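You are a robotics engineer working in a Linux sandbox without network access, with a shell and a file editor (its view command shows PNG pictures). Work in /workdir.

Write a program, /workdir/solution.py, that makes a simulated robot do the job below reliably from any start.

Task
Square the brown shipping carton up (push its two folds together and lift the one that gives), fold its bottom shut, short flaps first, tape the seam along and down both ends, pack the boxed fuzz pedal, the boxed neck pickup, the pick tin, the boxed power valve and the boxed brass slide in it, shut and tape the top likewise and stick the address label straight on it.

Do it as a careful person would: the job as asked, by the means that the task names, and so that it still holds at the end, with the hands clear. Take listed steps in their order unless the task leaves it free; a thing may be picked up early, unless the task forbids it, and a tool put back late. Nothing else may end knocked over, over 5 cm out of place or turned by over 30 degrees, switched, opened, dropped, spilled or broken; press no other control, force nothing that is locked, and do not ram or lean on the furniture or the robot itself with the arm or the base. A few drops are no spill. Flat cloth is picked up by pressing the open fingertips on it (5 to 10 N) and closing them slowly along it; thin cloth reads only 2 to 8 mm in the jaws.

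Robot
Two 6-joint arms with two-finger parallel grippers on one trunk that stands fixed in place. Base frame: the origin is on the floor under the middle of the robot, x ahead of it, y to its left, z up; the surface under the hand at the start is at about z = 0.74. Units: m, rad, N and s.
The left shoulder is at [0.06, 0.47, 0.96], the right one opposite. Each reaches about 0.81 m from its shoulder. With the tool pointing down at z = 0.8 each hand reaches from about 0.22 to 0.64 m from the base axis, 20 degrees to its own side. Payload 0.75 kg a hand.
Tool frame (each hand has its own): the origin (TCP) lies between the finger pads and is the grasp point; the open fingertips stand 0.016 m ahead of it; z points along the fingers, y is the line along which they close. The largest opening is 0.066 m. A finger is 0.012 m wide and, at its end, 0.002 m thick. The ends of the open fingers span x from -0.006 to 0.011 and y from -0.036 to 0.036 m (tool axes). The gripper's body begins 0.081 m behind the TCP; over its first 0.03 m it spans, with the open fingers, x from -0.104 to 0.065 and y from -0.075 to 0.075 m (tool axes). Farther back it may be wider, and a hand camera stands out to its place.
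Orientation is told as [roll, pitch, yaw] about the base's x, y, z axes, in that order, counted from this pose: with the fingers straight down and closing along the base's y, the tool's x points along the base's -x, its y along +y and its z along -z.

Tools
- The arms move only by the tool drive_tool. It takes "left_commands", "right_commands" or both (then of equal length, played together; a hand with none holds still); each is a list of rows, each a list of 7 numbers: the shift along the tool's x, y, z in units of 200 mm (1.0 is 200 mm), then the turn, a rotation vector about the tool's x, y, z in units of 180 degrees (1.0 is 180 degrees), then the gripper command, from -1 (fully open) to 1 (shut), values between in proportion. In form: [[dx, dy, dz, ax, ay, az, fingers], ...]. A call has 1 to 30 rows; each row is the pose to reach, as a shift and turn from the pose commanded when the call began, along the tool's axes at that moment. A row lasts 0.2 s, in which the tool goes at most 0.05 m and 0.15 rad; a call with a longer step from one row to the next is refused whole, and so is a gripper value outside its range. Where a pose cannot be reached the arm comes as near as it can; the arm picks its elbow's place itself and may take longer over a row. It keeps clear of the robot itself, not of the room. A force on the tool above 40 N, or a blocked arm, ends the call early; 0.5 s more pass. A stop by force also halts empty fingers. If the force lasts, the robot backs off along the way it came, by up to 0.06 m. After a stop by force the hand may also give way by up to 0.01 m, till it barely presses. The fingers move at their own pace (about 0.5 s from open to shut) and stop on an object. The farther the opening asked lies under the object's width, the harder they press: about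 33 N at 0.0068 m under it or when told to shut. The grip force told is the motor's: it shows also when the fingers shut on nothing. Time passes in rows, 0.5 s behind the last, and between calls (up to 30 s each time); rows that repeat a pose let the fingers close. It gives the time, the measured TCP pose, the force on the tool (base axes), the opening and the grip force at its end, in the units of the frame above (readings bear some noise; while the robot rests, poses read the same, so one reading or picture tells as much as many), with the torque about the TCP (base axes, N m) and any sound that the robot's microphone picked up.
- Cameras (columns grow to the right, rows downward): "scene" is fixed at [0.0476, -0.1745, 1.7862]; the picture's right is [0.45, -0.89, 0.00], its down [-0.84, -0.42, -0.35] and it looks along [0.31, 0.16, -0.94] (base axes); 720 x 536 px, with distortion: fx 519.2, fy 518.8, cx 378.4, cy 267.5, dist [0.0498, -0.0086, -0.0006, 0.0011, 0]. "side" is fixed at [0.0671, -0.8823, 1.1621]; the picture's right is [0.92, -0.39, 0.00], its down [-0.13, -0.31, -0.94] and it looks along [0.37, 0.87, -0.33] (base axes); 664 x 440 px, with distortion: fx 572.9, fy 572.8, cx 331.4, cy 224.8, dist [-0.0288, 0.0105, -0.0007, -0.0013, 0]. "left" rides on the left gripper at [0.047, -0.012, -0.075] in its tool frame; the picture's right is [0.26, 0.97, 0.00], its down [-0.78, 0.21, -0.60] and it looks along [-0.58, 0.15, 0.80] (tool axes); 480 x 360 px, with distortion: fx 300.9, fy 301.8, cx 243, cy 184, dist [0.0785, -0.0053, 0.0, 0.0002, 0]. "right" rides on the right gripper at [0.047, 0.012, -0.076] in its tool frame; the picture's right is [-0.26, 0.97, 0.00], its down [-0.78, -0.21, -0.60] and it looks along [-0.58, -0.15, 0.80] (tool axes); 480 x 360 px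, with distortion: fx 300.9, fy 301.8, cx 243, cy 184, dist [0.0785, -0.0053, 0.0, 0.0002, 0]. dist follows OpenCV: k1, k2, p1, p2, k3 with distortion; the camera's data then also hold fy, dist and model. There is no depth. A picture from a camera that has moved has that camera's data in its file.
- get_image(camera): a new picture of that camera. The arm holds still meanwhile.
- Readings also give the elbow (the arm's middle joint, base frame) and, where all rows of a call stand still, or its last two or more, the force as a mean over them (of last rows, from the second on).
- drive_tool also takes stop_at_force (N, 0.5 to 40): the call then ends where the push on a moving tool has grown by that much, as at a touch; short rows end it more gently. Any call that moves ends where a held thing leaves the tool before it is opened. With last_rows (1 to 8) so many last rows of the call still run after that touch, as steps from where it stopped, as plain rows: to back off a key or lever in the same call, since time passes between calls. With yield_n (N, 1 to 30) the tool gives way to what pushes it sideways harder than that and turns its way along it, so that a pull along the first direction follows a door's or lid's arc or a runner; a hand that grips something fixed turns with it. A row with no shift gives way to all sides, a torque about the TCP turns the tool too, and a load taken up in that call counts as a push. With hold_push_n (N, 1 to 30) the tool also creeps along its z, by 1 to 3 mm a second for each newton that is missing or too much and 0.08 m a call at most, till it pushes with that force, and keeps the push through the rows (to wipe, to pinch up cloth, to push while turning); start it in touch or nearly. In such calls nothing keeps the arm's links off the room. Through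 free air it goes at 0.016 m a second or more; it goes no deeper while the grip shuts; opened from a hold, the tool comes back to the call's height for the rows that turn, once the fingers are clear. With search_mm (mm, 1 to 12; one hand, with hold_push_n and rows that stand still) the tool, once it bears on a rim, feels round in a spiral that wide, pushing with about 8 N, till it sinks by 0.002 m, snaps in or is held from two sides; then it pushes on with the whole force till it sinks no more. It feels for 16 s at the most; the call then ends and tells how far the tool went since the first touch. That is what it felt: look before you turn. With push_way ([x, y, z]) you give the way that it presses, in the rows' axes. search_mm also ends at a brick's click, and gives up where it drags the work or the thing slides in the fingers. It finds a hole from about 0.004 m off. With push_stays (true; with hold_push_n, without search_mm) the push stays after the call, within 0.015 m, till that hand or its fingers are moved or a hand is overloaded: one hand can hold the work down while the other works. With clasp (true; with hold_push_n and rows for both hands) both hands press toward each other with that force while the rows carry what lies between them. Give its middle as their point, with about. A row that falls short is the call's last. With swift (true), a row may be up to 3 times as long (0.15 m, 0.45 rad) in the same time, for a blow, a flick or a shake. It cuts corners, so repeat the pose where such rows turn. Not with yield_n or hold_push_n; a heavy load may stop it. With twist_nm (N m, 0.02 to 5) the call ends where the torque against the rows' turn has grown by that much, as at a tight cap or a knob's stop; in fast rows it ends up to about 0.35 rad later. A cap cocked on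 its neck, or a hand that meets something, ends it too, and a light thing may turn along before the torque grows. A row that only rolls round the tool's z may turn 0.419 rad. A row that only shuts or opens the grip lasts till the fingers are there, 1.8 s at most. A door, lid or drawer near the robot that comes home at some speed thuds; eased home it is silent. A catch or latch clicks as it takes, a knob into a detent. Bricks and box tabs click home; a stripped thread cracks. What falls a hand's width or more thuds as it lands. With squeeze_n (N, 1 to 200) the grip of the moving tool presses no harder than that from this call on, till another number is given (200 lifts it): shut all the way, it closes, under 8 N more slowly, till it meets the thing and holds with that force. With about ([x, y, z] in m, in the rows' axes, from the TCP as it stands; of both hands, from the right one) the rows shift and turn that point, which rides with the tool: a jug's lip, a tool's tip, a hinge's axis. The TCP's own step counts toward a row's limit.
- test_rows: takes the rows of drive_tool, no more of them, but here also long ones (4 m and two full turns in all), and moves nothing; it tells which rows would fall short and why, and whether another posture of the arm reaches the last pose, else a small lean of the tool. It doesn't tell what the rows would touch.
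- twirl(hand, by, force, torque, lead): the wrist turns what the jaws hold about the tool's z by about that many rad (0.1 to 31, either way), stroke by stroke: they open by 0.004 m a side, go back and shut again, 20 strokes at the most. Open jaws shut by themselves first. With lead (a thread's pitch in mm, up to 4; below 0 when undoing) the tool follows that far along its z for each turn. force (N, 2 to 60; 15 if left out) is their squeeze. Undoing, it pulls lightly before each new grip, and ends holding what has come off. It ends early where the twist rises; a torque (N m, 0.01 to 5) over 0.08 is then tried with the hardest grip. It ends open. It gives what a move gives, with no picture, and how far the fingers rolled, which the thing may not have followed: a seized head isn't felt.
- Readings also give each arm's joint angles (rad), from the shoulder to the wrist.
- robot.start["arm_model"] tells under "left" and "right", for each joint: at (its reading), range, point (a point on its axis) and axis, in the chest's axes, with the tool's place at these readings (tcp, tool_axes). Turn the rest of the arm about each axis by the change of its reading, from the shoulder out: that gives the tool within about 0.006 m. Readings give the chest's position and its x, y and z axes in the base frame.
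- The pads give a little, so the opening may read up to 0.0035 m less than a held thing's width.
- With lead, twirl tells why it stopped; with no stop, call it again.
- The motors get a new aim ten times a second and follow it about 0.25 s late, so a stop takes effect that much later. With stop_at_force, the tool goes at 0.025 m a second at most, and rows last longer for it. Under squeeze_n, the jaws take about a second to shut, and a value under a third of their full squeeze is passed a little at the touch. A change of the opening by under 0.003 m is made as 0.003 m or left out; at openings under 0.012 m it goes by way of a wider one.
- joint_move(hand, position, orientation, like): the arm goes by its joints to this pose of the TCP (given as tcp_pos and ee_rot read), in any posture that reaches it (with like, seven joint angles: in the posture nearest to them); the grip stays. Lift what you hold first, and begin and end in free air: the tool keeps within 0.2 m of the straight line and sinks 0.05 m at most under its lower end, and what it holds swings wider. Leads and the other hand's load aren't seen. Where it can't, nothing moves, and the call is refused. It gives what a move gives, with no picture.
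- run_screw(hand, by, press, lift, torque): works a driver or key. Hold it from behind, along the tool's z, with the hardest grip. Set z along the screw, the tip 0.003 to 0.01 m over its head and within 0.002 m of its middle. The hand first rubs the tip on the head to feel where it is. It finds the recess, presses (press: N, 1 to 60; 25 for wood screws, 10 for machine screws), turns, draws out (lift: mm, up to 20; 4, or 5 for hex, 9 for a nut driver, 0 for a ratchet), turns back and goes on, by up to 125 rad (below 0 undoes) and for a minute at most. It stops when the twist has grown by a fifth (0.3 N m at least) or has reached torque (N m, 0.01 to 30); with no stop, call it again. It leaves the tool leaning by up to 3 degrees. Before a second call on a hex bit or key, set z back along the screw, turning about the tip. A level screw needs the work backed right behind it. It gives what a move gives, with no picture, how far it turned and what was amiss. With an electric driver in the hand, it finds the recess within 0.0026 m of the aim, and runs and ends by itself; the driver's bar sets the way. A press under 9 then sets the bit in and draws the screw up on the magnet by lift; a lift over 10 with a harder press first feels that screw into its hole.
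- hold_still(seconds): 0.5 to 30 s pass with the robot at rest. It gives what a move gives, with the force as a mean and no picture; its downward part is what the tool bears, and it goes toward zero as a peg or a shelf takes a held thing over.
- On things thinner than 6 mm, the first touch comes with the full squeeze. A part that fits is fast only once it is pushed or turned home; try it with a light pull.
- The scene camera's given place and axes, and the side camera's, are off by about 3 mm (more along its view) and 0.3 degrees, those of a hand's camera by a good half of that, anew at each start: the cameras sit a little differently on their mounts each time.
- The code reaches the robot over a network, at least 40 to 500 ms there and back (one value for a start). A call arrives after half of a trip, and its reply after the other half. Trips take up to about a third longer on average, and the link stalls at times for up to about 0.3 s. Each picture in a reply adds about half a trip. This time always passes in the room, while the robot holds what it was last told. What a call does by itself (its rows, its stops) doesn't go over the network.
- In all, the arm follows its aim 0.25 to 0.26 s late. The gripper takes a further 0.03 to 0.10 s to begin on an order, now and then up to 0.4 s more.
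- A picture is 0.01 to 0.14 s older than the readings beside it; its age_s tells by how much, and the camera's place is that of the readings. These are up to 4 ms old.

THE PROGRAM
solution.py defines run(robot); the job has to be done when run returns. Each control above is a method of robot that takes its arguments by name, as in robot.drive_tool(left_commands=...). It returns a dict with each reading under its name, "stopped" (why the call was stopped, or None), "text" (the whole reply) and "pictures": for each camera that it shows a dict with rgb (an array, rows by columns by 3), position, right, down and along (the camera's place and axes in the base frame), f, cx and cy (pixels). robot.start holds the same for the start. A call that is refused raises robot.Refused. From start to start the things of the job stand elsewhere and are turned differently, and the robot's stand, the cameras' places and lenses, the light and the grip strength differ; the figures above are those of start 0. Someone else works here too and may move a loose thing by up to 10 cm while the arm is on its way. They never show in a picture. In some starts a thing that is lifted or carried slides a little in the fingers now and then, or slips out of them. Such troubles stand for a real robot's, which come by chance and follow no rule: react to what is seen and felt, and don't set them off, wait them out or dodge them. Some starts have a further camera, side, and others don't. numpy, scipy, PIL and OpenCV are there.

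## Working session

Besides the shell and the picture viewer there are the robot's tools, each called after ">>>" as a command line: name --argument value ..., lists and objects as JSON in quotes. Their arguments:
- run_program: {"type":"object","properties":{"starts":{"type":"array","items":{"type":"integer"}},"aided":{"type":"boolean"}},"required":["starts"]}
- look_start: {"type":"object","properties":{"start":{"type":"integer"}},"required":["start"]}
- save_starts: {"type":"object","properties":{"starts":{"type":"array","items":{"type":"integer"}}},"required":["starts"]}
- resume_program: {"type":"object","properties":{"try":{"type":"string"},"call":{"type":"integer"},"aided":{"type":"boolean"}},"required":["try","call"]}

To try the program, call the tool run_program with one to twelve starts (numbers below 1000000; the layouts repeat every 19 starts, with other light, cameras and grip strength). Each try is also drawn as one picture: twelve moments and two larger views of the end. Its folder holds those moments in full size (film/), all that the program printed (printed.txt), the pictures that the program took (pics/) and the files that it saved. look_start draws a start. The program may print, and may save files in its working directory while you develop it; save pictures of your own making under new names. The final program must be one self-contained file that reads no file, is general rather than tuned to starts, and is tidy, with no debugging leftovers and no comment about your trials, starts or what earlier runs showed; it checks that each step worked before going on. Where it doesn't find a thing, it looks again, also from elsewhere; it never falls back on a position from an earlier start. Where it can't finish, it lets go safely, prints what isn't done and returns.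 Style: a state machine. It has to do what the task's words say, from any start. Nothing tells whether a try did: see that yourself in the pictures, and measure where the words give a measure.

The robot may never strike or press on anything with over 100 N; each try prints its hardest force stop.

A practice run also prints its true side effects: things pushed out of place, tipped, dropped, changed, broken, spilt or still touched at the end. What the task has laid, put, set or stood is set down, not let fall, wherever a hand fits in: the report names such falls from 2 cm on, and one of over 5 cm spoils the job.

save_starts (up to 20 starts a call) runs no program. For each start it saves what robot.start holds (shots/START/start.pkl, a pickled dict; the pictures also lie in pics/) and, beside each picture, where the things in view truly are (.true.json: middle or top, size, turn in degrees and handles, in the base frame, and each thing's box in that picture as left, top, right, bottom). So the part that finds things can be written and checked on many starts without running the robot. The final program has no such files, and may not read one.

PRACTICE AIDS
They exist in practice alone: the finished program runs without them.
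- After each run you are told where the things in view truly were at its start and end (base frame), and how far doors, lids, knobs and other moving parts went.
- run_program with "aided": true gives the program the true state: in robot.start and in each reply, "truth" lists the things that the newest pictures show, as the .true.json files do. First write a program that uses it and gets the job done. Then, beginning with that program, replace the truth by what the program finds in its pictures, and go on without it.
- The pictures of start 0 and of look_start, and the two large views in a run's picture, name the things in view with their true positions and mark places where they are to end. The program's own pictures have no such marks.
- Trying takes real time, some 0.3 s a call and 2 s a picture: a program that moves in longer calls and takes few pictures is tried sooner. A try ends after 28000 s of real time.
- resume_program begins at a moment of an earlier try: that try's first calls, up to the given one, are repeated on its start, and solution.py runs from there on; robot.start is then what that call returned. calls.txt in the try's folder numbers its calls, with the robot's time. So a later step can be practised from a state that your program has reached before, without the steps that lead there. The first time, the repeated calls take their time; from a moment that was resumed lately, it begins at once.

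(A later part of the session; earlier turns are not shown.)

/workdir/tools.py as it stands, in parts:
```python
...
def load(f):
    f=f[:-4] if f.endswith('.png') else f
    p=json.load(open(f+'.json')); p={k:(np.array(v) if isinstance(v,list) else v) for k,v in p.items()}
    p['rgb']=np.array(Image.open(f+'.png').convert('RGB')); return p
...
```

```bash
cd /workdir; ls; ls src exp; wc -l src/* exp/*
```

```text
an1.py
an2.py
an3.py
an4.py
build.py
cal1.pkl
cal11.pkl
crop.py
exp
kin.py
last.sh
lib.py
mont.py
pics
runs
s1.pkl
shots
solution.py
src
start0
t1.py
t2.py
t3.py
tools.py
v
exp:
cal.py
dbg.py
fric.py
kp.py
p.py
s1.py
s2.py
sq.py
sq2.py

src:
a_geom.py
b_arm.py
c_view.py
d_calib.py
   95 src/a_geom.py
  242 src/b_arm.py
   76 src/c_view.py
   89 src/d_calib.py
   30 exp/cal.py
   57 exp/dbg.py
   13 exp/fric.py
   14 exp/kp.py
    9 exp/p.py
   33 exp/s1.py
   21 exp/s2.py
   11 exp/sq.py
   36 exp/sq2.py
  726 total
```

```bash
cd /workdir; cat src/a_geom.py src/b_arm.py
```

```text
import itertools

import cv2
import numpy as np
from scipy.ndimage import map_coordinates
from scipy.optimize import least_squares
from scipy.spatial.transform import Rotation

TABLE = 0.74
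X, Y, Z = np.eye(3)
DEG = np.pi / 180
SIDES = ("left", "right")


class Trouble(Exception):
    """A step did not work out."""


# ---------------------------------------------------------------- geometry

def vec(*values):
    return np.array(values, float)


def unit(v):
    return np.asarray(v, float) / np.linalg.norm(v, axis=-1, keepdims=True)


def norm(v):
    return float(np.linalg.norm(v))


def wrap(angle, period=2 * np.pi):
    return (angle + period / 2) % period - period / 2


def rot(v):
    angle = norm(v)
    if angle < 1e-12:
        return np.eye(3)
    x, y, z = np.asarray(v) / angle
    k = np.array([[0, -z, y], [z, 0, -x], [-y, x, 0]])
    return np.eye(3) + np.sin(angle) * k + (1 - np.cos(angle)) * k @ k


def rotvec(matrix):
    return Rotation.from_matrix(matrix).as_rotvec()


def frame(origin=(0, 0, 0), axes=np.eye(3)):
    pose = np.eye(4)
    pose[:3, :3], pose[:3, 3] = axes, origin
    return pose


def flat_frame(x, y, z, yaw):
    return frame((x, y, z), rot(Z * yaw))


def yaw_of(pose):
    return np.arctan2(pose[1, 0], pose[0, 0])


def inv(pose):
    return frame(-pose[:3, :3].T @ pose[:3, 3], pose[:3, :3].T)


def apply(pose, points):
    return np.asarray(points, float) @ pose[:3, :3].T + pose[:3, 3]


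def shifted(pose, by):
    return frame(by) @ pose


def turned(pose, by, about):
    return frame(about - rot(by) @ about, rot(by)) @ pose


def blend(a, b, t):
    turn = rotvec(b[:3, :3] @ a[:3, :3].T)
    return frame(a[:3, 3] + t * (b[:3, 3] - a[:3, 3]), rot(turn * t) @ a[:3, :3])


def gap(a, b):
    """Distance and angle between two poses."""
    return norm(a[:3, 3] - b[:3, 3]), norm(rotvec(a[:3, :3].T @ b[:3, :3]))


def tool(point, along, closing, ahead=0.0):
    """The tool pose that has the place `ahead` of the TCP at `point`."""
    z = unit(along)
    y = unit(closing - z * np.dot(closing, z))
    return frame(point - z * ahead, np.column_stack([np.cross(y, z), y, z]))


# ---------------------------------------------------------------- arms

JOINTS = [0, 1, 3, 4, 5, 6]
TIP = 0.016
OPENING = 0.066
REACH = 0.578
STIFFNESS = vec(80, 215, 215, 62, 250, 14)


def camera_pose(picture):
    axes = np.column_stack([picture["right"], picture["down"], picture["along"]])
    return frame(picture["position"], Rotation.from_matrix(axes).as_matrix())


class Arm:
    """Kinematics of one arm, with the correction from its readings to its true pose."""

    def __init__(self, start, side):
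        model = start["arm_model"][side]
        chest = np.array(start["chest position"])
        self.side = side
        self.sign = 1 if side == "left" else -1
        self.home = np.array(model["at"])[JOINTS]
        self.limits = np.array(model["range"])[JOINTS]
        self.points = np.array(model["point"])[JOINTS] + chest
        self.axes = unit(np.array(model["axis"])[JOINTS])
        axes = Rotation.from_matrix(np.array(model["tool_axes"]).T).as_matrix()
        self.tcp = frame(np.array(model["tcp"]) + chest, axes)
        self.offset = np.zeros(6)
        self.mount = np.eye(4)
        self.grip = -1.0
        self.read(start)
        self.resync()
        self.camera = inv(self.reading) @ camera_pose(start["pictures"][side])

    def read(self, reply):
        turn = Rotation.from_euler("xyz", reply[self.side + "_ee_rot"]).as_matrix()
        self.reading = frame(reply[self.side + "_tcp_pos"], turn @ np.diag([-1.0, 1, -1]))
        self.q = self.solve(self.reading, np.array(reply[self.side + "_joint angles"])[JOINTS])[0]
        self.force = np.array(reply[self.side + "_ft_force"])
        self.opening = reply[self.side + "_finger_gap"]

    def resync(self):
        self.command, self.aim_q = self.reading.copy(), self.q + self.offset
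        self.rubbing, self.push = np.zeros(6), np.zeros(3)

    def ordered(self, q, rubbing, push):
        """The pose to order so that the soft, rubbing joints come to q with the fingertips pushing."""
        now, places, axes = self.chain(q - self.offset)
        radius = norm(((now[:3, 3] + places[4]) / 2 - self.points[1])[:2])
        trail = rubbing * vec(0.0045, 0.024 * radius, 0.007, 0.003, 0.003, 0.006)
        return self.forward(q - self.offset + trail + np.cross(axes, apply(now, Z * TIP) - places) @ push / STIFFNESS)

    def learn(self, share):
        """In free air, what is left between aim and pose is an error in the tracked command."""
        miss = self.reading @ inv(self.forward(self.aim_q - self.offset))
        self.command = blend(self.command, miss @ self.command, share)

    def chain(self, q):
        """Tool pose, joint places and joint axes at the angles q."""
        turn, shift, places, axes = np.eye(3), np.zeros(3), [], []
        for point, axis, angle in zip(self.points, self.axes, q - self.home):
            places.append(turn @ point + shift)
            axes.append(turn @ axis)
            step = rot(axes[-1] * angle)
            turn, shift = step @ turn, step @ (shift - places[-1]) + places[-1]
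        return frame(shift, turn) @ self.tcp, np.array(places), np.array(axes)

    def forward(self, q):
        return self.chain(q)[0]

    def solve(self, pose, q):
        """The joint angles near q for a tool pose, and the error that is left."""
        for _ in range(40):
            now, places, axes = self.chain(q)
            error = np.r_[pose[:3, 3] - now[:3, 3], 0.2 * rotvec(pose[:3, :3] @ now[:3, :3].T)]
            if norm(error) < 2e-5:
                break
            jac = np.vstack([np.cross(axes, now[:3, 3] - places).T, 0.2 * axes.T])
            step = np.linalg.solve(jac.T @ jac + 1e-5 * np.eye(6), jac.T @ error)
            q = q + step * min(1, 0.4 / np.abs(step).max())
        return q, norm(error)

    def slack(self, q):
        """How far (rad) a posture is from the joints' ends and from a stretched elbow."""
        q = q - self.offset
        stretch = 6 * (REACH - norm(self.chain(q)[1][4] - self.points[1]))
        return min((q - self.limits[:, 0]).min() - 0.04, (self.limits[:, 1] - q).min() - 0.04, stretch)

    def posture(self, pose):
        """The elbow-up posture for a tool pose, with the wrist bent the usual way."""
        wrist = apply(pose, (0, 0, -0.2)) - self.points[1]
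        heading = np.arctan2(wrist[1], wrist[0]) * self.axes[0, 2]
        distance = min(norm(wrist), 0.6)
        half = np.arccos(distance / 0.606)
        rise = np.arctan2(wrist[2], norm(wrist[:2]))
        q = vec(heading, 1.374 - rise - half, 2 * half + 0.197, 0, 0, 0)
        now, _, axes = self.chain(q)
        forearm = now[:3, 2]
        bend = np.cross(forearm, pose[:3, 2])
        q[4] = np.arctan2(norm(bend), forearm @ pose[:3, 2])
        q[3] = np.arctan2(axes[3] @ np.cross(axes[4], bend), axes[4] @ bend)
        now, _, axes = self.chain(q)
        q[5] = np.arctan2(axes[5] @ np.cross(now[:3, 1], pose[:3, 1]), now[:3, 1] @ pose[:3, 1])
        q, error = self.solve(pose, q)
        return q if error < 1e-3 else None

    @property
    def pose(self):
        return self.forward(self.q + self.offset)

    @property
    def aim(self):
        return self.forward(self.aim_q)


def grip_for(opening):
    return float(np.clip(1 - 2 * opening / OPENING, -1, 1))


class Body:
    """Moves both arms along paths given in true poses, and takes pictures."""

    def __init__(self, robot):
        self.robot = robot
        self.left, self.right = (Arm(robot.start, side) for side in SIDES)
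        self.arms = {"left": self.left, "right": self.right}
        self.scene_fix = np.eye(4)
        self.reply = robot.start

    def take(self, reply):
        self.reply = reply
        for arm in self.arms.values():
            arm.read(reply)
        return reply

    def play(self, tracks, free=False, pushes=None, **options):
        """Runs one list of (joint angles, grip) per arm. Returns why it stopped, or None."""
        count = max(len(track) for track in tracks.values())
        plans = {}
        for side, track in tracks.items():
            arm = self.arms[side]
            q, rubbing, plans[side] = arm.aim_q, arm.rubbing, []
            ramp = np.zeros((count, 3))
            if pushes and side in pushes:
                ramp = np.linspace(arm.push, pushes[side], count + 1)[1:]
            for (goal, grip), push in zip(track + track[-1:] * count, ramp):
                q, rubbing = goal, np.clip(rubbing + (goal - q) / 0.001, -1, 1)
                plans[side].append((arm.ordered(q, rubbing, push), grip, q, rubbing, push))
        k = 0
        while k < len(plans[side]):
            before = {s: plan[k - 1][0] if k else self.arms[s].command for s, plan in plans.items()}
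            if any(d > 0.049 or a > 0.147 for d, a in (gap(before[s], plans[s][k][0]) for s in plans)):
                for side, plan in plans.items():
                    plan.insert(k, (blend(before[side], plan[k][0], 0.5), *plan[k][1:]))
            else:
                k += 1
        for first in range(0, k, 30):
            rows = {}
            for side, plan in plans.items():
                arm, part = self.arms[side], plan[first:first + 30]
                steps = [(inv(arm.command) @ pose, grip) for pose, grip, *_ in part]
                rows[side + "_commands"] = [
                    [float(v) for v in (*(step[:3, 3] / 0.2), *(rotvec(step[:3, :3]) / np.pi), grip)]
                    for step, grip in steps]
                arm.command, arm.grip, arm.aim_q, arm.rubbing, arm.push = part[-1]
            reply = self.take(self.robot.drive_tool(**rows, **options))
            short = [key for key in reply if "out of reach" in key or "short" in key]
            for side in plans:
                if reply["stopped"] or any(side in key for key in short):
                    self.arms[side].resync()
            if reply["stopped"] or short:
                return reply["stopped"] or short[0]
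        if free:
            for side in plans:
                self.arms[side].learn(0.6)
        return None

    def settle(self, within=0.001, tries=3, sides=SIDES):
        """Brings hands in free air closer to their aims."""
        for _ in range(tries):
            tracks = {}
            for side in sides:
                arm = self.arms[side]
                if norm(apply(arm.pose, Z * TIP) - apply(arm.aim, Z * TIP)) > within:
                    tracks[side] = [(arm.aim_q, arm.grip)]
                    arm.aim_q = arm.q + arm.offset
            if tracks:
                self.play(tracks, free=True)

    def line(self, left=None, right=None, speed=0.15, grips=None, rows=1, **options):
        """Takes the hands in step through poses, on straight lines."""
        paths = {side: [self.arms[side].aim] + (path if isinstance(path, list) else [path])
                 for side, path in zip(SIDES, (left, right)) if path is not None}
        legs = max(len(path) for path in paths.values()) - 1
        paths = {s: p + p[-1:] * (legs + 1 - len(p)) for s, p in paths.items()}
        lengths = [max(max(d / (0.2 * speed), a / min(0.13, speed), 1e-6)
                       for d, a in (gap(p[k], p[k + 1]) for p in paths.values())) for k in range(legs)]
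        marks = np.r_[0, np.cumsum(lengths)]
        times = np.interp(np.linspace(0, marks[-1], max(rows, int(marks[-1]) + 1) + 1)[1:], marks, np.arange(legs + 1))
        tracks = {}
        for side, path in paths.items():
            arm = self.arms[side]
            q, tracks[side] = arm.aim_q, []
            for t in times:
                k = min(int(t), legs - 1)
                q, error = arm.solve(blend(path[k], path[k + 1], t - k), q)
                if error > 1e-3 or arm.slack(q) < -0.035:
                    raise Trouble(f"the {side} hand cannot reach along its way")
                tracks[side].append((q, (grips or {}).get(side, arm.grip)))
        return self.play(tracks, **options)

    def swing(self, left=None, right=None, grips=None):
        """Takes the hands through poses in free air, by their joints."""
        tracks = {}
        for side, path in zip(SIDES, (left, right)):
            if path is None:
                continue
            arm = self.arms[side]
            q, tracks[side] = arm.aim_q, []
            for pose in path if isinstance(path, list) else [path]:
                goal = pose if pose.ndim == 1 else arm.posture(pose)
                if goal is None or arm.slack(goal) < -0.035:
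                    raise Trouble(f"the {side} hand cannot reach its goal")
                fine = [arm.forward(q + (goal - q) * t) for t in np.linspace(0, 1, 21)]
                size = np.array([gap(a, b) for a, b in zip(fine, fine[1:])]) / (0.046, 0.138)
                count = int(max(20 * size.max(), np.abs(goal - q).max() / 0.2)) + 1
                tracks[side] += [(q + (goal - q) * (k + 1) / count, (grips or {}).get(side, arm.grip))
                                 for k in range(count)]
                q = goal
        return self.play(tracks, free=True)

    def fingers(self, rows=1, **openings):
        """Sets the openings of the hands named, where they stand."""
        options = {"squeeze_n": openings.pop("squeeze")} if "squeeze" in openings else {}
        return self.play({side: [(self.arms[side].aim_q, grip_for(opening))] * rows
                          for side, opening in openings.items()}, **options)

    def look(self, camera):
        return View(self.robot.get_image(camera=camera)["pictures"][camera], camera, self)
```

```bash
cd /workdir; cat src/c_view.py src/d_calib.py exp/dbg.py exp/s1.py exp/s2.py
```

```text
# ---------------------------------------------------------------- cameras

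class View:
    """A picture with its camera's calibrated pose."""

    def __init__(self, picture, camera, body):
        self.camera = camera
        self.rgb = np.ascontiguousarray(picture["rgb"])
        self.focal = vec(picture["f"], picture.get("fy", picture["f"]))
        self.centre = vec(picture["cx"], picture["cy"])
        self.dist = np.array(picture.get("dist", np.zeros(5)), float)
        self.given = camera_pose(picture)
        if camera in SIDES:
            arm = body.arms[camera]
            self.on_tool, self.opening = arm.camera, arm.opening
            self.q = arm.solve(self.given @ inv(arm.camera), arm.q)[0]
        self.place(body)

    def place(self, body):
        if self.camera in SIDES:
            arm = body.arms[self.camera]
            self.pose = arm.forward(self.q + arm.offset) @ self.on_tool @ arm.mount
        else:
            self.pose = self.given @ body.scene_fix if self.camera == "scene" else self.given

    def project(self, points):
        local = apply(inv(self.pose), points)
        depth = np.maximum(local[..., 2], 1e-3)
        x, y = np.clip(local[..., 0] / depth, -2, 2), np.clip(local[..., 1] / depth, -2, 2)
        k1, k2, p1, p2, _ = self.dist
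        r = x * x + y * y
        scale = 1 + k1 * r + k2 * r * r
        bent = np.stack([x * scale + 2 * p1 * x * y + p2 * (r + 2 * x * x),
                         y * scale + p1 * (r + 2 * y * y) + 2 * p2 * x * y], -1)
        return bent * self.focal + self.centre

    def local_rays(self, pixels):
        plain = ((np.asarray(pixels, float) - self.centre) / self.focal).reshape(-1, 1, 2)
        plain = cv2.undistortPoints(plain, np.eye(3), self.dist).reshape(-1, 2)
        return unit(np.c_[plain, np.ones(len(plain))])

    def on_level(self, pixels, height):
        rays = self.local_rays(pixels) @ self.pose[:3, :3].T
        return self.pose[:3, 3] + rays * (height - self.pose[2, 3]) / rays[:, 2:]

    def inside(self, pixels, margin=2):
        size = np.array(self.rgb.shape[1::-1])
        return ((pixels >= margin) & (pixels <= size - 1 - margin)).all(-1)

    def free(self):
        """Mask of the pixels that the hand's own fingers leave free."""
        mask = np.full(self.rgb.shape[:2], 255, np.uint8)
        if self.camera in SIDES:
            to_base = self.pose @ inv(self.on_tool)
            for sign in (1, -1):
                outline = [(x, sign * (self.opening / 2 + y), z)
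                           for z, xs, ys in ((0.017, (-0.005, 0.01), (-0.001, 0.004)),
                                             (-0.01, (-0.013, 0.018), (0, 0.012)),
                                             (-0.05, (-0.026, 0.03), (0.002, 0.025)))
                           for x in xs for y in ys]
                hull = cv2.convexHull(self.project(apply(to_base, outline)).astype(np.int32))
                cv2.fillConvexPoly(mask, hull, 0)
            mask = cv2.erode(mask, np.ones((11, 11), np.uint8))
        return mask

    def sample(self, points, image=None):
        """The picture's values at a grid of points."""
        pixels = self.project(points).astype(np.float32)
        return cv2.remap(self.rgb if image is None else image, pixels[..., 0], pixels[..., 1], cv2.INTER_LINEAR)


def level_grid(xs, ys, height):
    x, y = np.meshgrid(xs, ys, indexing="ij")
    return np.stack([x, y, np.full_like(x, height)], -1)


# ---------------------------------------------------------------- calibration

def features(view):
    """SIFT rays and descriptors, of the picture itself and of its view from straight above."""
    grey = cv2.createCLAHE(2.0, (4, 4)).apply(cv2.cvtColor(view.rgb, cv2.COLOR_RGB2GRAY))
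    sift = cv2.SIFT_create(700, contrastThreshold=0.025, enable_precise_upscale=True)
    grid = level_grid(np.arange(0.15, 0.85, 0.0012), np.arange(-0.65, 0.7, 0.0012), TABLE + 0.03)
    mask = cv2.erode(view.sample(grid, view.free()), np.ones((5, 5), np.uint8))
    found = []
    for image, free, rectified in ((grey, view.free(), False), (view.sample(grid, grey), mask, True)):
        keys, descriptors = sift.detectAndCompute(image, free)
        if len(keys) < 2:
            found.append((np.zeros((0, 3)), np.zeros((0, 128), np.float32)))
            continue
        pixels = np.array([key.pt for key in keys])
        if rectified:
            pixels = view.project(grid[0, 0] + 0.0012 * np.c_[pixels[:, ::-1], np.zeros(len(keys))])
        found.append((view.local_rays(pixels), np.sqrt(descriptors / descriptors.sum(1, keepdims=True))))
    return found


def crossing(origin_a, ray_a, origin_b, ray_b):
    """Where two rays pass each other, how far they miss, and their lengths up to there."""
    normal, base = np.cross(ray_a, ray_b), origin_b - origin_a
    square = np.maximum((normal ** 2).sum(-1), 1e-6)
    far_a = (np.cross(base, ray_b) * normal).sum(-1) / square
    far_b = (np.cross(base, ray_a) * normal).sum(-1) / square
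    point = (origin_a + ray_a * far_a[:, None] + origin_b + ray_b * far_b[:, None]) / 2
    return point, (base * normal).sum(-1) / np.sqrt(square), far_a, far_b


def match_views(views):
    """Pairs of rays from two views that show the same spot of the bench."""
    found = [features(view) for view in views]
    pairs = []
    for (i, a), (j, b) in itertools.combinations(enumerate(views), 2):
        for (rays_a, desc_a), (rays_b, desc_b) in zip(found[i], found[j]):
            if min(len(rays_a), len(rays_b)) < 2:
                continue
            distance = np.sqrt(np.maximum(2 - 2 * desc_a @ desc_b.T, 0))
            two = np.partition(distance, 1, axis=1)[:, :2]
            best = distance.argmin(1)
            keep = (two[:, 0] < 0.82 * two[:, 1]) & (distance.argmin(0)[best] == np.arange(len(best)))
            ra, rb = rays_a[keep], rays_b[best[keep]]
            wa, wb = ra @ a.pose[:3, :3].T, rb @ b.pose[:3, :3].T
            point, miss, far_a, far_b = crossing(a.pose[:3, 3], wa, b.pose[:3, 3], wb)
            good = ((np.abs(miss) < 0.06) & (np.minimum(far_a, far_b) > 0.1) & ((wa * wb).sum(1) < 0.99)
                    & (np.abs(point - (0.5, 0, 0.85)) < (0.4, 0.8, 0.22)).all(1))
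            pairs += [(i, j, *u, *v) for u, v in zip(ra[good][:40], rb[good][:40])]
    return np.array(pairs).reshape(-1, 8)


def nudge(values):
    return frame(values[:3], rot(values[3:]))


def calibrate(body, views):
    """Finds the joints' zero errors and the cameras' mounting errors from overlapping pictures."""
    pairs = match_views(views)
    first, second = pairs[:, 0].astype(int), pairs[:, 1].astype(int)
    per_arm = [1.8 * DEG] * 6 + [0.0012] * 3 + [0.2 * DEG] * 3
    spread = np.array(per_arm * 2 + [0.0025, 0.0025, 0.004] + [0.3 * DEG] * 3)

    def misses(scaled):
        values = scaled * spread
        for arm, own in zip(body.arms.values(), (values[:12], values[12:24])):
            arm.offset, arm.mount = own[:6], nudge(own[6:])
        body.scene_fix = nudge(values[24:])
        for view in views:
            view.place(body)
        poses = np.array([view.pose for view in views])
        a, b = poses[first], poses[second]
        _, miss, far_a, far_b = crossing(a[:, :3, 3], np.einsum("nij,nj->ni", a[:, :3, :3], pairs[:, 2:5]),
                                         b[:, :3, 3], np.einsum("nij,nj->ni", b[:, :3, :3], pairs[:, 5:]))
        return miss / np.hypot(np.clip(far_a, 0.2, 0.6), np.clip(far_b, 0.2, 0.6))

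    before = {side: arm.offset.copy() for side, arm in body.arms.items()}
    scaled = np.zeros(len(spread))
    for scale in (0.03, 0.015, 0.008, 0.004, 0.003, 0.003):
        weight = 0.35 / scale / np.sqrt(1 + (misses(scaled) / scale) ** 4)
        scaled = least_squares(lambda s: np.r_[weight * misses(s), s], scaled, max_nfev=3, diff_step=1e-4).x
    agreed = np.abs(misses(scaled)) < 0.006
    for side, arm in body.arms.items():
        arm.aim_q = arm.aim_q + arm.offset - before[side]
    cameras = np.array([view.camera for view in views])
    return {name: int((agreed & ((cameras[first] == name) | (cameras[second] == name))).sum())
            for name in (*SIDES, "scene")}

import pickle,base64,zlib
STATE=None
np.set_printoptions(precision=3,suppress=True,linewidth=200)
def truth(r):
    t=r.get('truth',[]); t=t['things'] if isinstance(t,dict) else t
    return {o['name'].replace('brown shipping carton','c'):o for o in t}
def show(b,tag=''):
    print(tag,'t',b.reply['time_s'],b.reply['stopped'] or '',[k for k in b.reply if 'reach' in k or 'sound' in k or 'short' in k] or '',b.reply.get('sound',''))
    for a in b.arms.values(): print('    ',a.side,'tip',apply(a.pose,(0,0,TIP)),'lag',((a.aim[:3,3]-a.pose[:3,3])*1e3).round(1),'F',a.force,'gap',a.opening,'q',a.q.round(2))
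def angles(b,tag=''):
    T=truth(b.reply);T.update(truth(getattr(b,"seen",{})))
    print('   ',tag,' '.join('%s=%.0f'%(k[2:].replace(' flap','').replace(' bottom','B').replace(' top','T').replace(' wall','W'),o['now']) for k,o in sorted(T.items()) if 'now' in o and abs(o['now'])>.6), '|',*[(T[k].get('centre'),T[k].get('yaw'),T[k].get('tilt')) for k in('c',) if k in T])
def save_state(b,name,extra=None):
    d={s:{k:getattr(a,k) for k in vars(a)} for s,a in b.arms.items()};d['scene_fix']=b.scene_fix;d['extra']=extra
    pickle.dump(d,open(name+'.pkl','wb'));print('STATE',name,'t',b.reply['time_s'])
def load_state(robot):
    d=pickle.loads(zlib.decompress(base64.b64decode(STATE)))
    b=Body.__new__(Body);b.robot=robot;b.arms={}
    for s in SIDES:
        a=Arm.__new__(Arm);vars(a).update(d[s]);b.arms[s]=a;setattr(b,s,a)
    b.scene_fix=d['scene_fix'];b.take(robot.start);return b,d['extra']
_look=Body.look
def _l(self,camera):
    r=self.robot.get_image(camera=camera); self.seen=r
    return View(r['pictures'][camera],camera,self)
Body.look=_l

def cal11(b):
    for a,o in zip(b.arms.values(),([-0.01683, 0.00358, -0.00159, 0.05259, -0.00779, 0.0649],[-0.00156, 0.00447, -0.00142, -0.00363, 0.00589, -0.00877])):
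        a.offset=np.array(o);a.resync()
def wrows(a,shifts,g=1):
    R=a.pose[:3,:3]
    return [[*map(float,R.T@np.array(s,float)/.2),0,0,0,g] for s in shifts]
def brief(b,tag=''):
    print(tag,'t',b.reply['time_s'],(b.reply['stopped'] or '')[:70],b.reply.get('sound',''),*['| %s tip %s F %s'%(a.side[0],apply(a.pose,(0,0,TIP)),a.force) for a in b.arms.values()])

def settle(b,n=3,tol=.0008,axes=(1,1,1),**goals):
    for k in range(n):
        errs={s:(g[:3,3]-b.arms[s].pose[:3,3])*axes for s,g in goals.items()}
        if max(norm(e) for e in errs.values())<tol: break
        b.line(**{s:shifted(b.arms[s].aim,e*(norm(e)>=tol)) for s,e in errs.items()})
def tip(a): return apply(a.pose,Z*TIP)
def peek(b,t='',cam='side'): brief(b,t);b.look(cam);angles(b)
_take=Body.take
def _t(self,reply):
    _take(self,reply)
    for k,v in reply.items():
        if not k.startswith(('left_','right_','chest','time_s','text','truth','pictures','stops so far','left joints','right joints')) and k!='stopped' and v: print('  !',reply.get('time_s'),k,':',str(v)[:260])
    return reply
Body.take=_t
def probe(b,side,pose,via=()):
    a=b.arms[side];rows=[]
    for P in (*via,pose):
        q=a.posture(P)
        if q is None: return 'no ik'
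        s=inv(a.command)@a.forward(q-a.offset);rows.append([*map(float,s[:3,3]/.2),*map(float,rotvec(s[:3,:3])/np.pi),a.grip])
    return b.robot.test_rows(**{side+'_commands':rows})['text']

def tip(a): return apply(a.pose,Z*TIP)
def run(robot):
    b=Body(robot);cal11(b)
    C=flat_frame(.384,.023,TABLE,-85*DEG);u,v=C[:3,0],C[:3,1]
    def H(uu,zz,lean,g=0):
        P=tool(apply(C,(uu,0,zz)),-Z*np.cos(lean*DEG)+u*np.sin(lean*DEG),-u,TIP)
        return shifted(P,P[:3,1]*g/2)
    def look(t=''): brief(b,t);b.look('side');angles(b)
    b.swing(H(-.112,.12,25),H(.25,.12,-15),grips=dict(left=1,right=1))
    b.line(H(-.112,.06,25),H(.25,.06,-15),speed=.1,free=True)
    b.line(H(-.112,.01,25),H(.25,.01,-15),speed=.1,free=True)
    b.line(H(-.112,-.003,25),H(.25,-.003,-15),speed=.03);brief(b,'table')
    zl,zr=(tip(a)[2]-TABLE for a in b.arms.values())
    zl+=.0012;zr+=.0078;g=.026
    b.line(H(-.112,zl+.004,25),H(.25,zr+.012,-15),speed=.05,free=True)
    b.line(H(-.108,zl+.003,25),H(.247,zr+.008,-15,g),speed=.05,free=True,grips=dict(right=grip_for(g)))
    b.line(H(-.107,zl,25),H(.246,zr,-15,g),speed=.02,free=True)
    b.settle(.0007);g=b.right.opening
    b.line(H(-.100,zl,25),H(.236,zr,-15,g),speed=.02);brief(b,'touch')
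    ul=apply(inv(C),tip(b.left))[0];ur=apply(inv(C),apply(b.right.pose,(0,-g/2,TIP)))[0];print(ul,ur,g)
    def go(th,F,rl=-15,down=0):
        t=th*DEG;sh=.12*(1-np.cos(t));lean=np.interp(th,(50,88),(25,44))
        d=unit(vec(.2+.14*np.cos(t),.14*np.sin(t)))*F
        return b.line(H(ul+sh,zl,lean),H(ur+sh-.14*(1-np.cos(t)),zr+.14*np.sin(t)-.005,rl,g),speed=.08,rows=3,pushes=dict(left=u*d[0]-Z*1,right=-u*d[0]-Z*(d[1]+down)))
    for th,F in((2,8),(4,15),(7,17),(11,17),(16,14),(23,11),(32,8),(45,6),(60,5),(75,4),(90,4)):
        if go(th,F): return look('stop')
        if th in(11,90): look(th)
    top=H(ur-.02,zr+.139,4,g)
    b.line(right=top,rows=5,pushes=dict(right=-Z*7-u*1));look('press')
    b.line(left=shifted(b.left.aim,-u*.02+Z*.03),free=True);look('left off')
    save_state(b,'s1',dict(C=C))
    b.look('scene');angles(b)

def run(robot):
    b,e=load_state(robot)
    C=flat_frame(.397,-.088,TABLE,-89*DEG);u,v=C[:3,0],C[:3,1]
    al=-Z*np.cos(55*DEG)+v*np.sin(55*DEG)
    def G(s,back=0): return tool(apply(C,(s*.102,-.098,.05))-al*back,al,-u)
    b.line(left=[shifted(b.left.aim,-u*.03+Z*.08)],free=True)
    b.swing(left=G(-1,.07),grips=dict(left=-.6))
    b.line(left=G(-1),speed=.08,free=True);peek(b,'at flap')
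    b.fingers(left=0,squeeze=20);peek(b,'gripped')
    b.line(right=[shifted(b.right.pose,Z*.03),shifted(b.right.pose,Z*.06+u*.03)],free=True);peek(b,'right off')
    b.swing(right=[shifted(G(1,.09),Z*.06),G(1,.07)],grips=dict(right=-1))
    b.line(right=G(1),speed=.08,free=True)
    b.fingers(right=0,squeeze=20);peek(b,'both')
    g0=apply(C,(0,-.098,.05));g1=vec(.36,-.02,0);L=[];R=[]
    for gam in np.linspace(0,90,7)*DEG:
        p=g0+(g1-g0)*gam/(90*DEG);p[2]=TABLE+.219*np.sin(gam)+.05*np.cos(gam)+.015
        for s,l in((-1,L),(1,R)): l.append(shifted(turned(G(s),-u*gam,g0),p-g0))
    b.line(L,R,speed=.12);peek(b,'turned')
    b.line(shifted(L[-1],-Z*.015),shifted(R[-1],-Z*.015),speed=.04,pushes=dict(left=-Z*2,right=-Z*5));peek(b,'down')
    save_state(b,'s2');peek(b,'','scene')
```

```bash
cd /workdir; cat build.py last.sh mont.py crop.py; ls runs | tail -5; ls runs/019_start11/pics runs/019_start11/film; cat runs/019_start11/printed.txt
```

```text
import sys,glob,base64,zlib
# usage: build.py [exp.py [state.pkl]]
s=''.join(open(f).read() for f in sorted(glob.glob('src/*.py')))
open('lib.py','w').write(s)
if len(sys.argv)>1:
    s+='\n'+open('exp/dbg.py').read()
    if len(sys.argv)>2: s+='\nSTATE=%r\n'%base64.b64encode(zlib.compress(open(sys.argv[2],'rb').read()))
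    s+='\n'+open(sys.argv[1]).read()
open('solution.py','w').write(s)
#!/bin/bash
ls -d runs/* | sort | tail -${1:-1}
import sys
from PIL import Image,ImageDraw
out=sys.argv[1];cols=int(sys.argv[2]);w=int(sys.argv[3]);fs=sys.argv[4:]
ims=[Image.open(f).convert('RGB') for f in fs]
ims=[i.resize((w,int(i.height*w/i.width)),Image.LANCZOS) for i in ims]
h=max(i.height for i in ims);rows=(len(ims)+cols-1)//cols
W=Image.new('RGB',(w*cols,h*rows))
for k,i in enumerate(ims):
    ImageDraw.Draw(i).text((3,3),fs[k].split('/')[-1][:-4],fill=(0,255,0))
    W.paste(i,((k%cols)*w,(k//cols)*h))
W.save(out)
import sys
from PIL import Image
f,x0,y0,x1,y1,s,o=sys.argv[1],*map(int,sys.argv[2:6]),float(sys.argv[6]),sys.argv[7]
im=Image.open(f).crop((x0,y0,x1,y1)); im=im.resize((int(im.width*s),int(im.height*s)),Image.LANCZOS); im.save(o)
017_start11
018_start11
019_start11
020_start11
021_start11
runs/019_start11/film:
00_0s.png
01_6s.png
02_6s.png
03_12s.png
04_18s.png
05_18s.png
06_24s.png
07_24s.png
08_29s.png
09_29s.png
10_29s.png
11_29s.png

runs/019_start11/pics:
000_left.json
000_left.png
000_right.json
000_right.png
000_scene.json
000_scene.png
000_side.json
000_side.png
019_side.json
019_side.png
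028_side.json
028_side.png
030_side.json
030_side.png
033_side.json
033_side.png
034_scene.json
034_scene.png
table t 5.9   | l tip [0.375 0.134 0.739] F [-2.7  2.5  2.2] | r tip [ 0.406 -0.226  0.739] F [-3.7 -3.9  7.3]
touch t 12.8   | l tip [0.375 0.124 0.739] F [-3.9  3.5  1.5] | r tip [ 0.405 -0.202  0.751] F [-3.6 -3.8  1.5]
-0.10131883329870167 0.23894190411446448 0.0259
11 t 17.5   | l tip [0.374 0.121 0.74 ] F [-4.3 18.8  1.1] | r tip [ 0.402 -0.201  0.77 ] F [  0.3 -15.8  -2.7]
     backW=170 leftW=10 | ([0.382, 0.023, 0.743], -85.0, 1)
90 t 25.9   | l tip [0.397 0.015 0.738] F [-5.2 14.3 10.2] | r tip [ 0.4   -0.182  0.885] F [-0.4 -2.6 -0.7]
     backW=92 leftW=88 rightW=88 | ([0.398, -0.086, 0.743], -89.0, 1)
press t 27.6   | l tip [0.397 0.012 0.738] F [-2.6 10.3  5.7] | r tip [ 0.4   -0.182  0.887] F [-4.6 -4.4 10.9]
     backW=92 leftW=88 rightW=88 | ([0.397, -0.088, 0.743], -89.0, 1)
left off t 28.7   | l tip [0.385 0.026 0.767] F [ 2.  -2.5 -3.5] | r tip [ 0.4   -0.182  0.887] F [-5.5 -5.3 12. ]
     backW=92 leftW=88 rightW=88 | ([0.397, -0.088, 0.742], -89.0, 0)
STATE s1 t 28.7
     backW=92 leftW=88 rightW=88 | ([0.397, -0.088, 0.742], -89.0, 0)
```

View /workdir/start0/pics/000_scene.png

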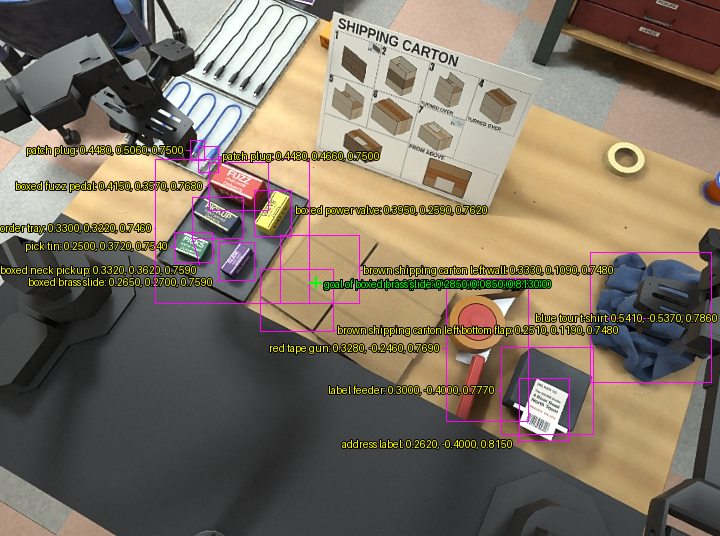

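View /workdir/start0/pics/000_side.png

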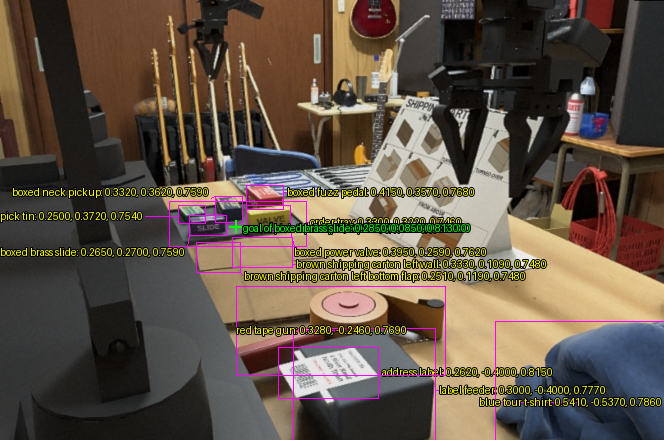

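```bash
cd /workdir; python3 -c "
import json
d=json.load(open('shots/11/pics/000_scene.true.json'))
t=d['things'] if isinstance(d,dict) else d
print([k for k in d] if isinstance(d,dict) else '')
for o in t: print({k:v for k,v in o.items() if k not in('box',)})
" | cut -c1-330; python3 crop.py start0/pics/000_scene.png 310 10 550 230 4 v/card.png
```

```text
['time_s', 'things']
{'name': 'brown shipping carton', 'centre': [0.384, 0.023, 0.742], 'size': [0.2, 0.101, 0.004], 'yaw': -85.0, 'tilt': 0, 'foot_top_z': [0.74, 0.743]}
{'name': 'boxed fuzz pedal', 'centre': [0.515, 0.307, 0.768], 'size': [0.105, 0.054, 0.048], 'yaw': -88.0, 'tilt': 0, 'foot_top_z': [0.744, 0.792]}
{'name': 'brown shipping carton inside', 'top': [0.339, 0.019, 0.813], 'size': [0.188, 0.128], 'yaw': -85.0}
{'name': 'boxed neck pickup', 'centre': [0.432, 0.312, 0.759], 'size': [0.092, 0.044, 0.03], 'yaw': -93.0, 'tilt': 0, 'foot_top_z': [0.744, 0.774]}
{'name': 'pick tin', 'centre': [0.35, 0.322, 0.754], 'size': [0.062, 0.046, 0.02], 'yaw': -85.0, 'tilt': 0, 'foot_top_z': [0.744, 0.764]}
{'name': 'boxed power valve', 'centre': [0.495, 0.209, 0.762], 'size': [0.088, 0.036, 0.036], 'yaw': 1.0, 'tilt': 0, 'foot_top_z': [0.744, 0.78]}
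{'name': 'boxed brass slide', 'centre': [0.365, 0.22, 0.759], 'size': [0.07, 0.03, 0.03], 'yaw': -4.0, 'tilt': 0, 'foot_top_z': [0.744, 0.774]}
{'name': 'address label', 'centre': [0.362, -0.45, 0.815], 'size': [0.06, 0.09, 0.0], 'yaw': -90.0, 'tilt': 0, 'foot_top_z': [0.814, 0.816]}
{'name': 'brown shipping carton back bottom flap', 'centre': [0.309, -0.124, 0.751], 'handles': [[0.285, -0.158, 0.751]], 'moves': 'turns', 'axis': [0.08, -1.0, 0.0], 'pivot': [0.345, -0.121, 0.751], 'now': 0.0, 'shut_open': [90.0, 0.0]}
{'name': 'order tray', 'centre': [0.43, 0.272, 0.746], 'size': [0.22, 0.27, 0.012], 'yaw': -90.0, 'tilt': 0, 'foot_top_z': [0.74, 0.752]}
{'name': 'brown shipping carton right bottom flap', 'centre': [0.316, -0.153, 0.744], 'handles': [[0.287, -0.134, 0.743]], 'moves': 'turns', 'axis': [-0.08, 1.0, -0.03], 'pivot': [0.351, -0.15, 0.744], 'now': -0.0, 'shut_open': [90.0, 0.0]}
{'name': 'brown shipping carton front bottom flap', 'centre': [0.298, 0.016, 0.742], 'handles': [[0.268, 0.046, 0.742]], 'moves': 'turns', 'axis': [-0.08, 1.0, 0.0], 'pivot': [0.333, 0.019, 0.742], 'now': 0.0, 'shut_open': [90.0, 0.0]}
{'name': 'brown shipping carton back wall', 'centre': [0.395, -0.117, 0.751], 'moves': 'turns', 'axis': [-1.0, -0.08, 0.0], 'pivot': [0.404, -0.216, 0.749], 'now': 178.0, 'shut_open': [90.0, 0.0]}
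{'name': 'brown shipping carton left bottom flap', 'centre': [0.299, 0.046, 0.748], 'handles': [[0.274, 0.021, 0.749]], 'moves': 'turns', 'axis': [0.08, -1.0, 0.03], 'pivot': [0.334, 0.049, 0.748], 'now': 0.0, 'shut_open': [90.0, 0.0]}
{'name': 'brown shipping carton left wall', 'centre': [0.381, 0.053, 0.748], 'moves': 'turns', 'axis': [-1.0, -0.08, 0.0], 'pivot': [0.387, -0.017, 0.749], 'now': 2.0, 'shut_open': [90.0, 0.0]}
{'name': 'brown shipping carton left top flap', 'centre': [0.463, 0.06, 0.748], 'handles': [[0.49, 0.062, 0.748]], 'moves': 'turns', 'axis': [-0.08, 1.0, -0.03], 'pivot': [0.428, 0.057, 0.748], 'now': 0.0, 'shut_open': [90.0, 0.0]}
```

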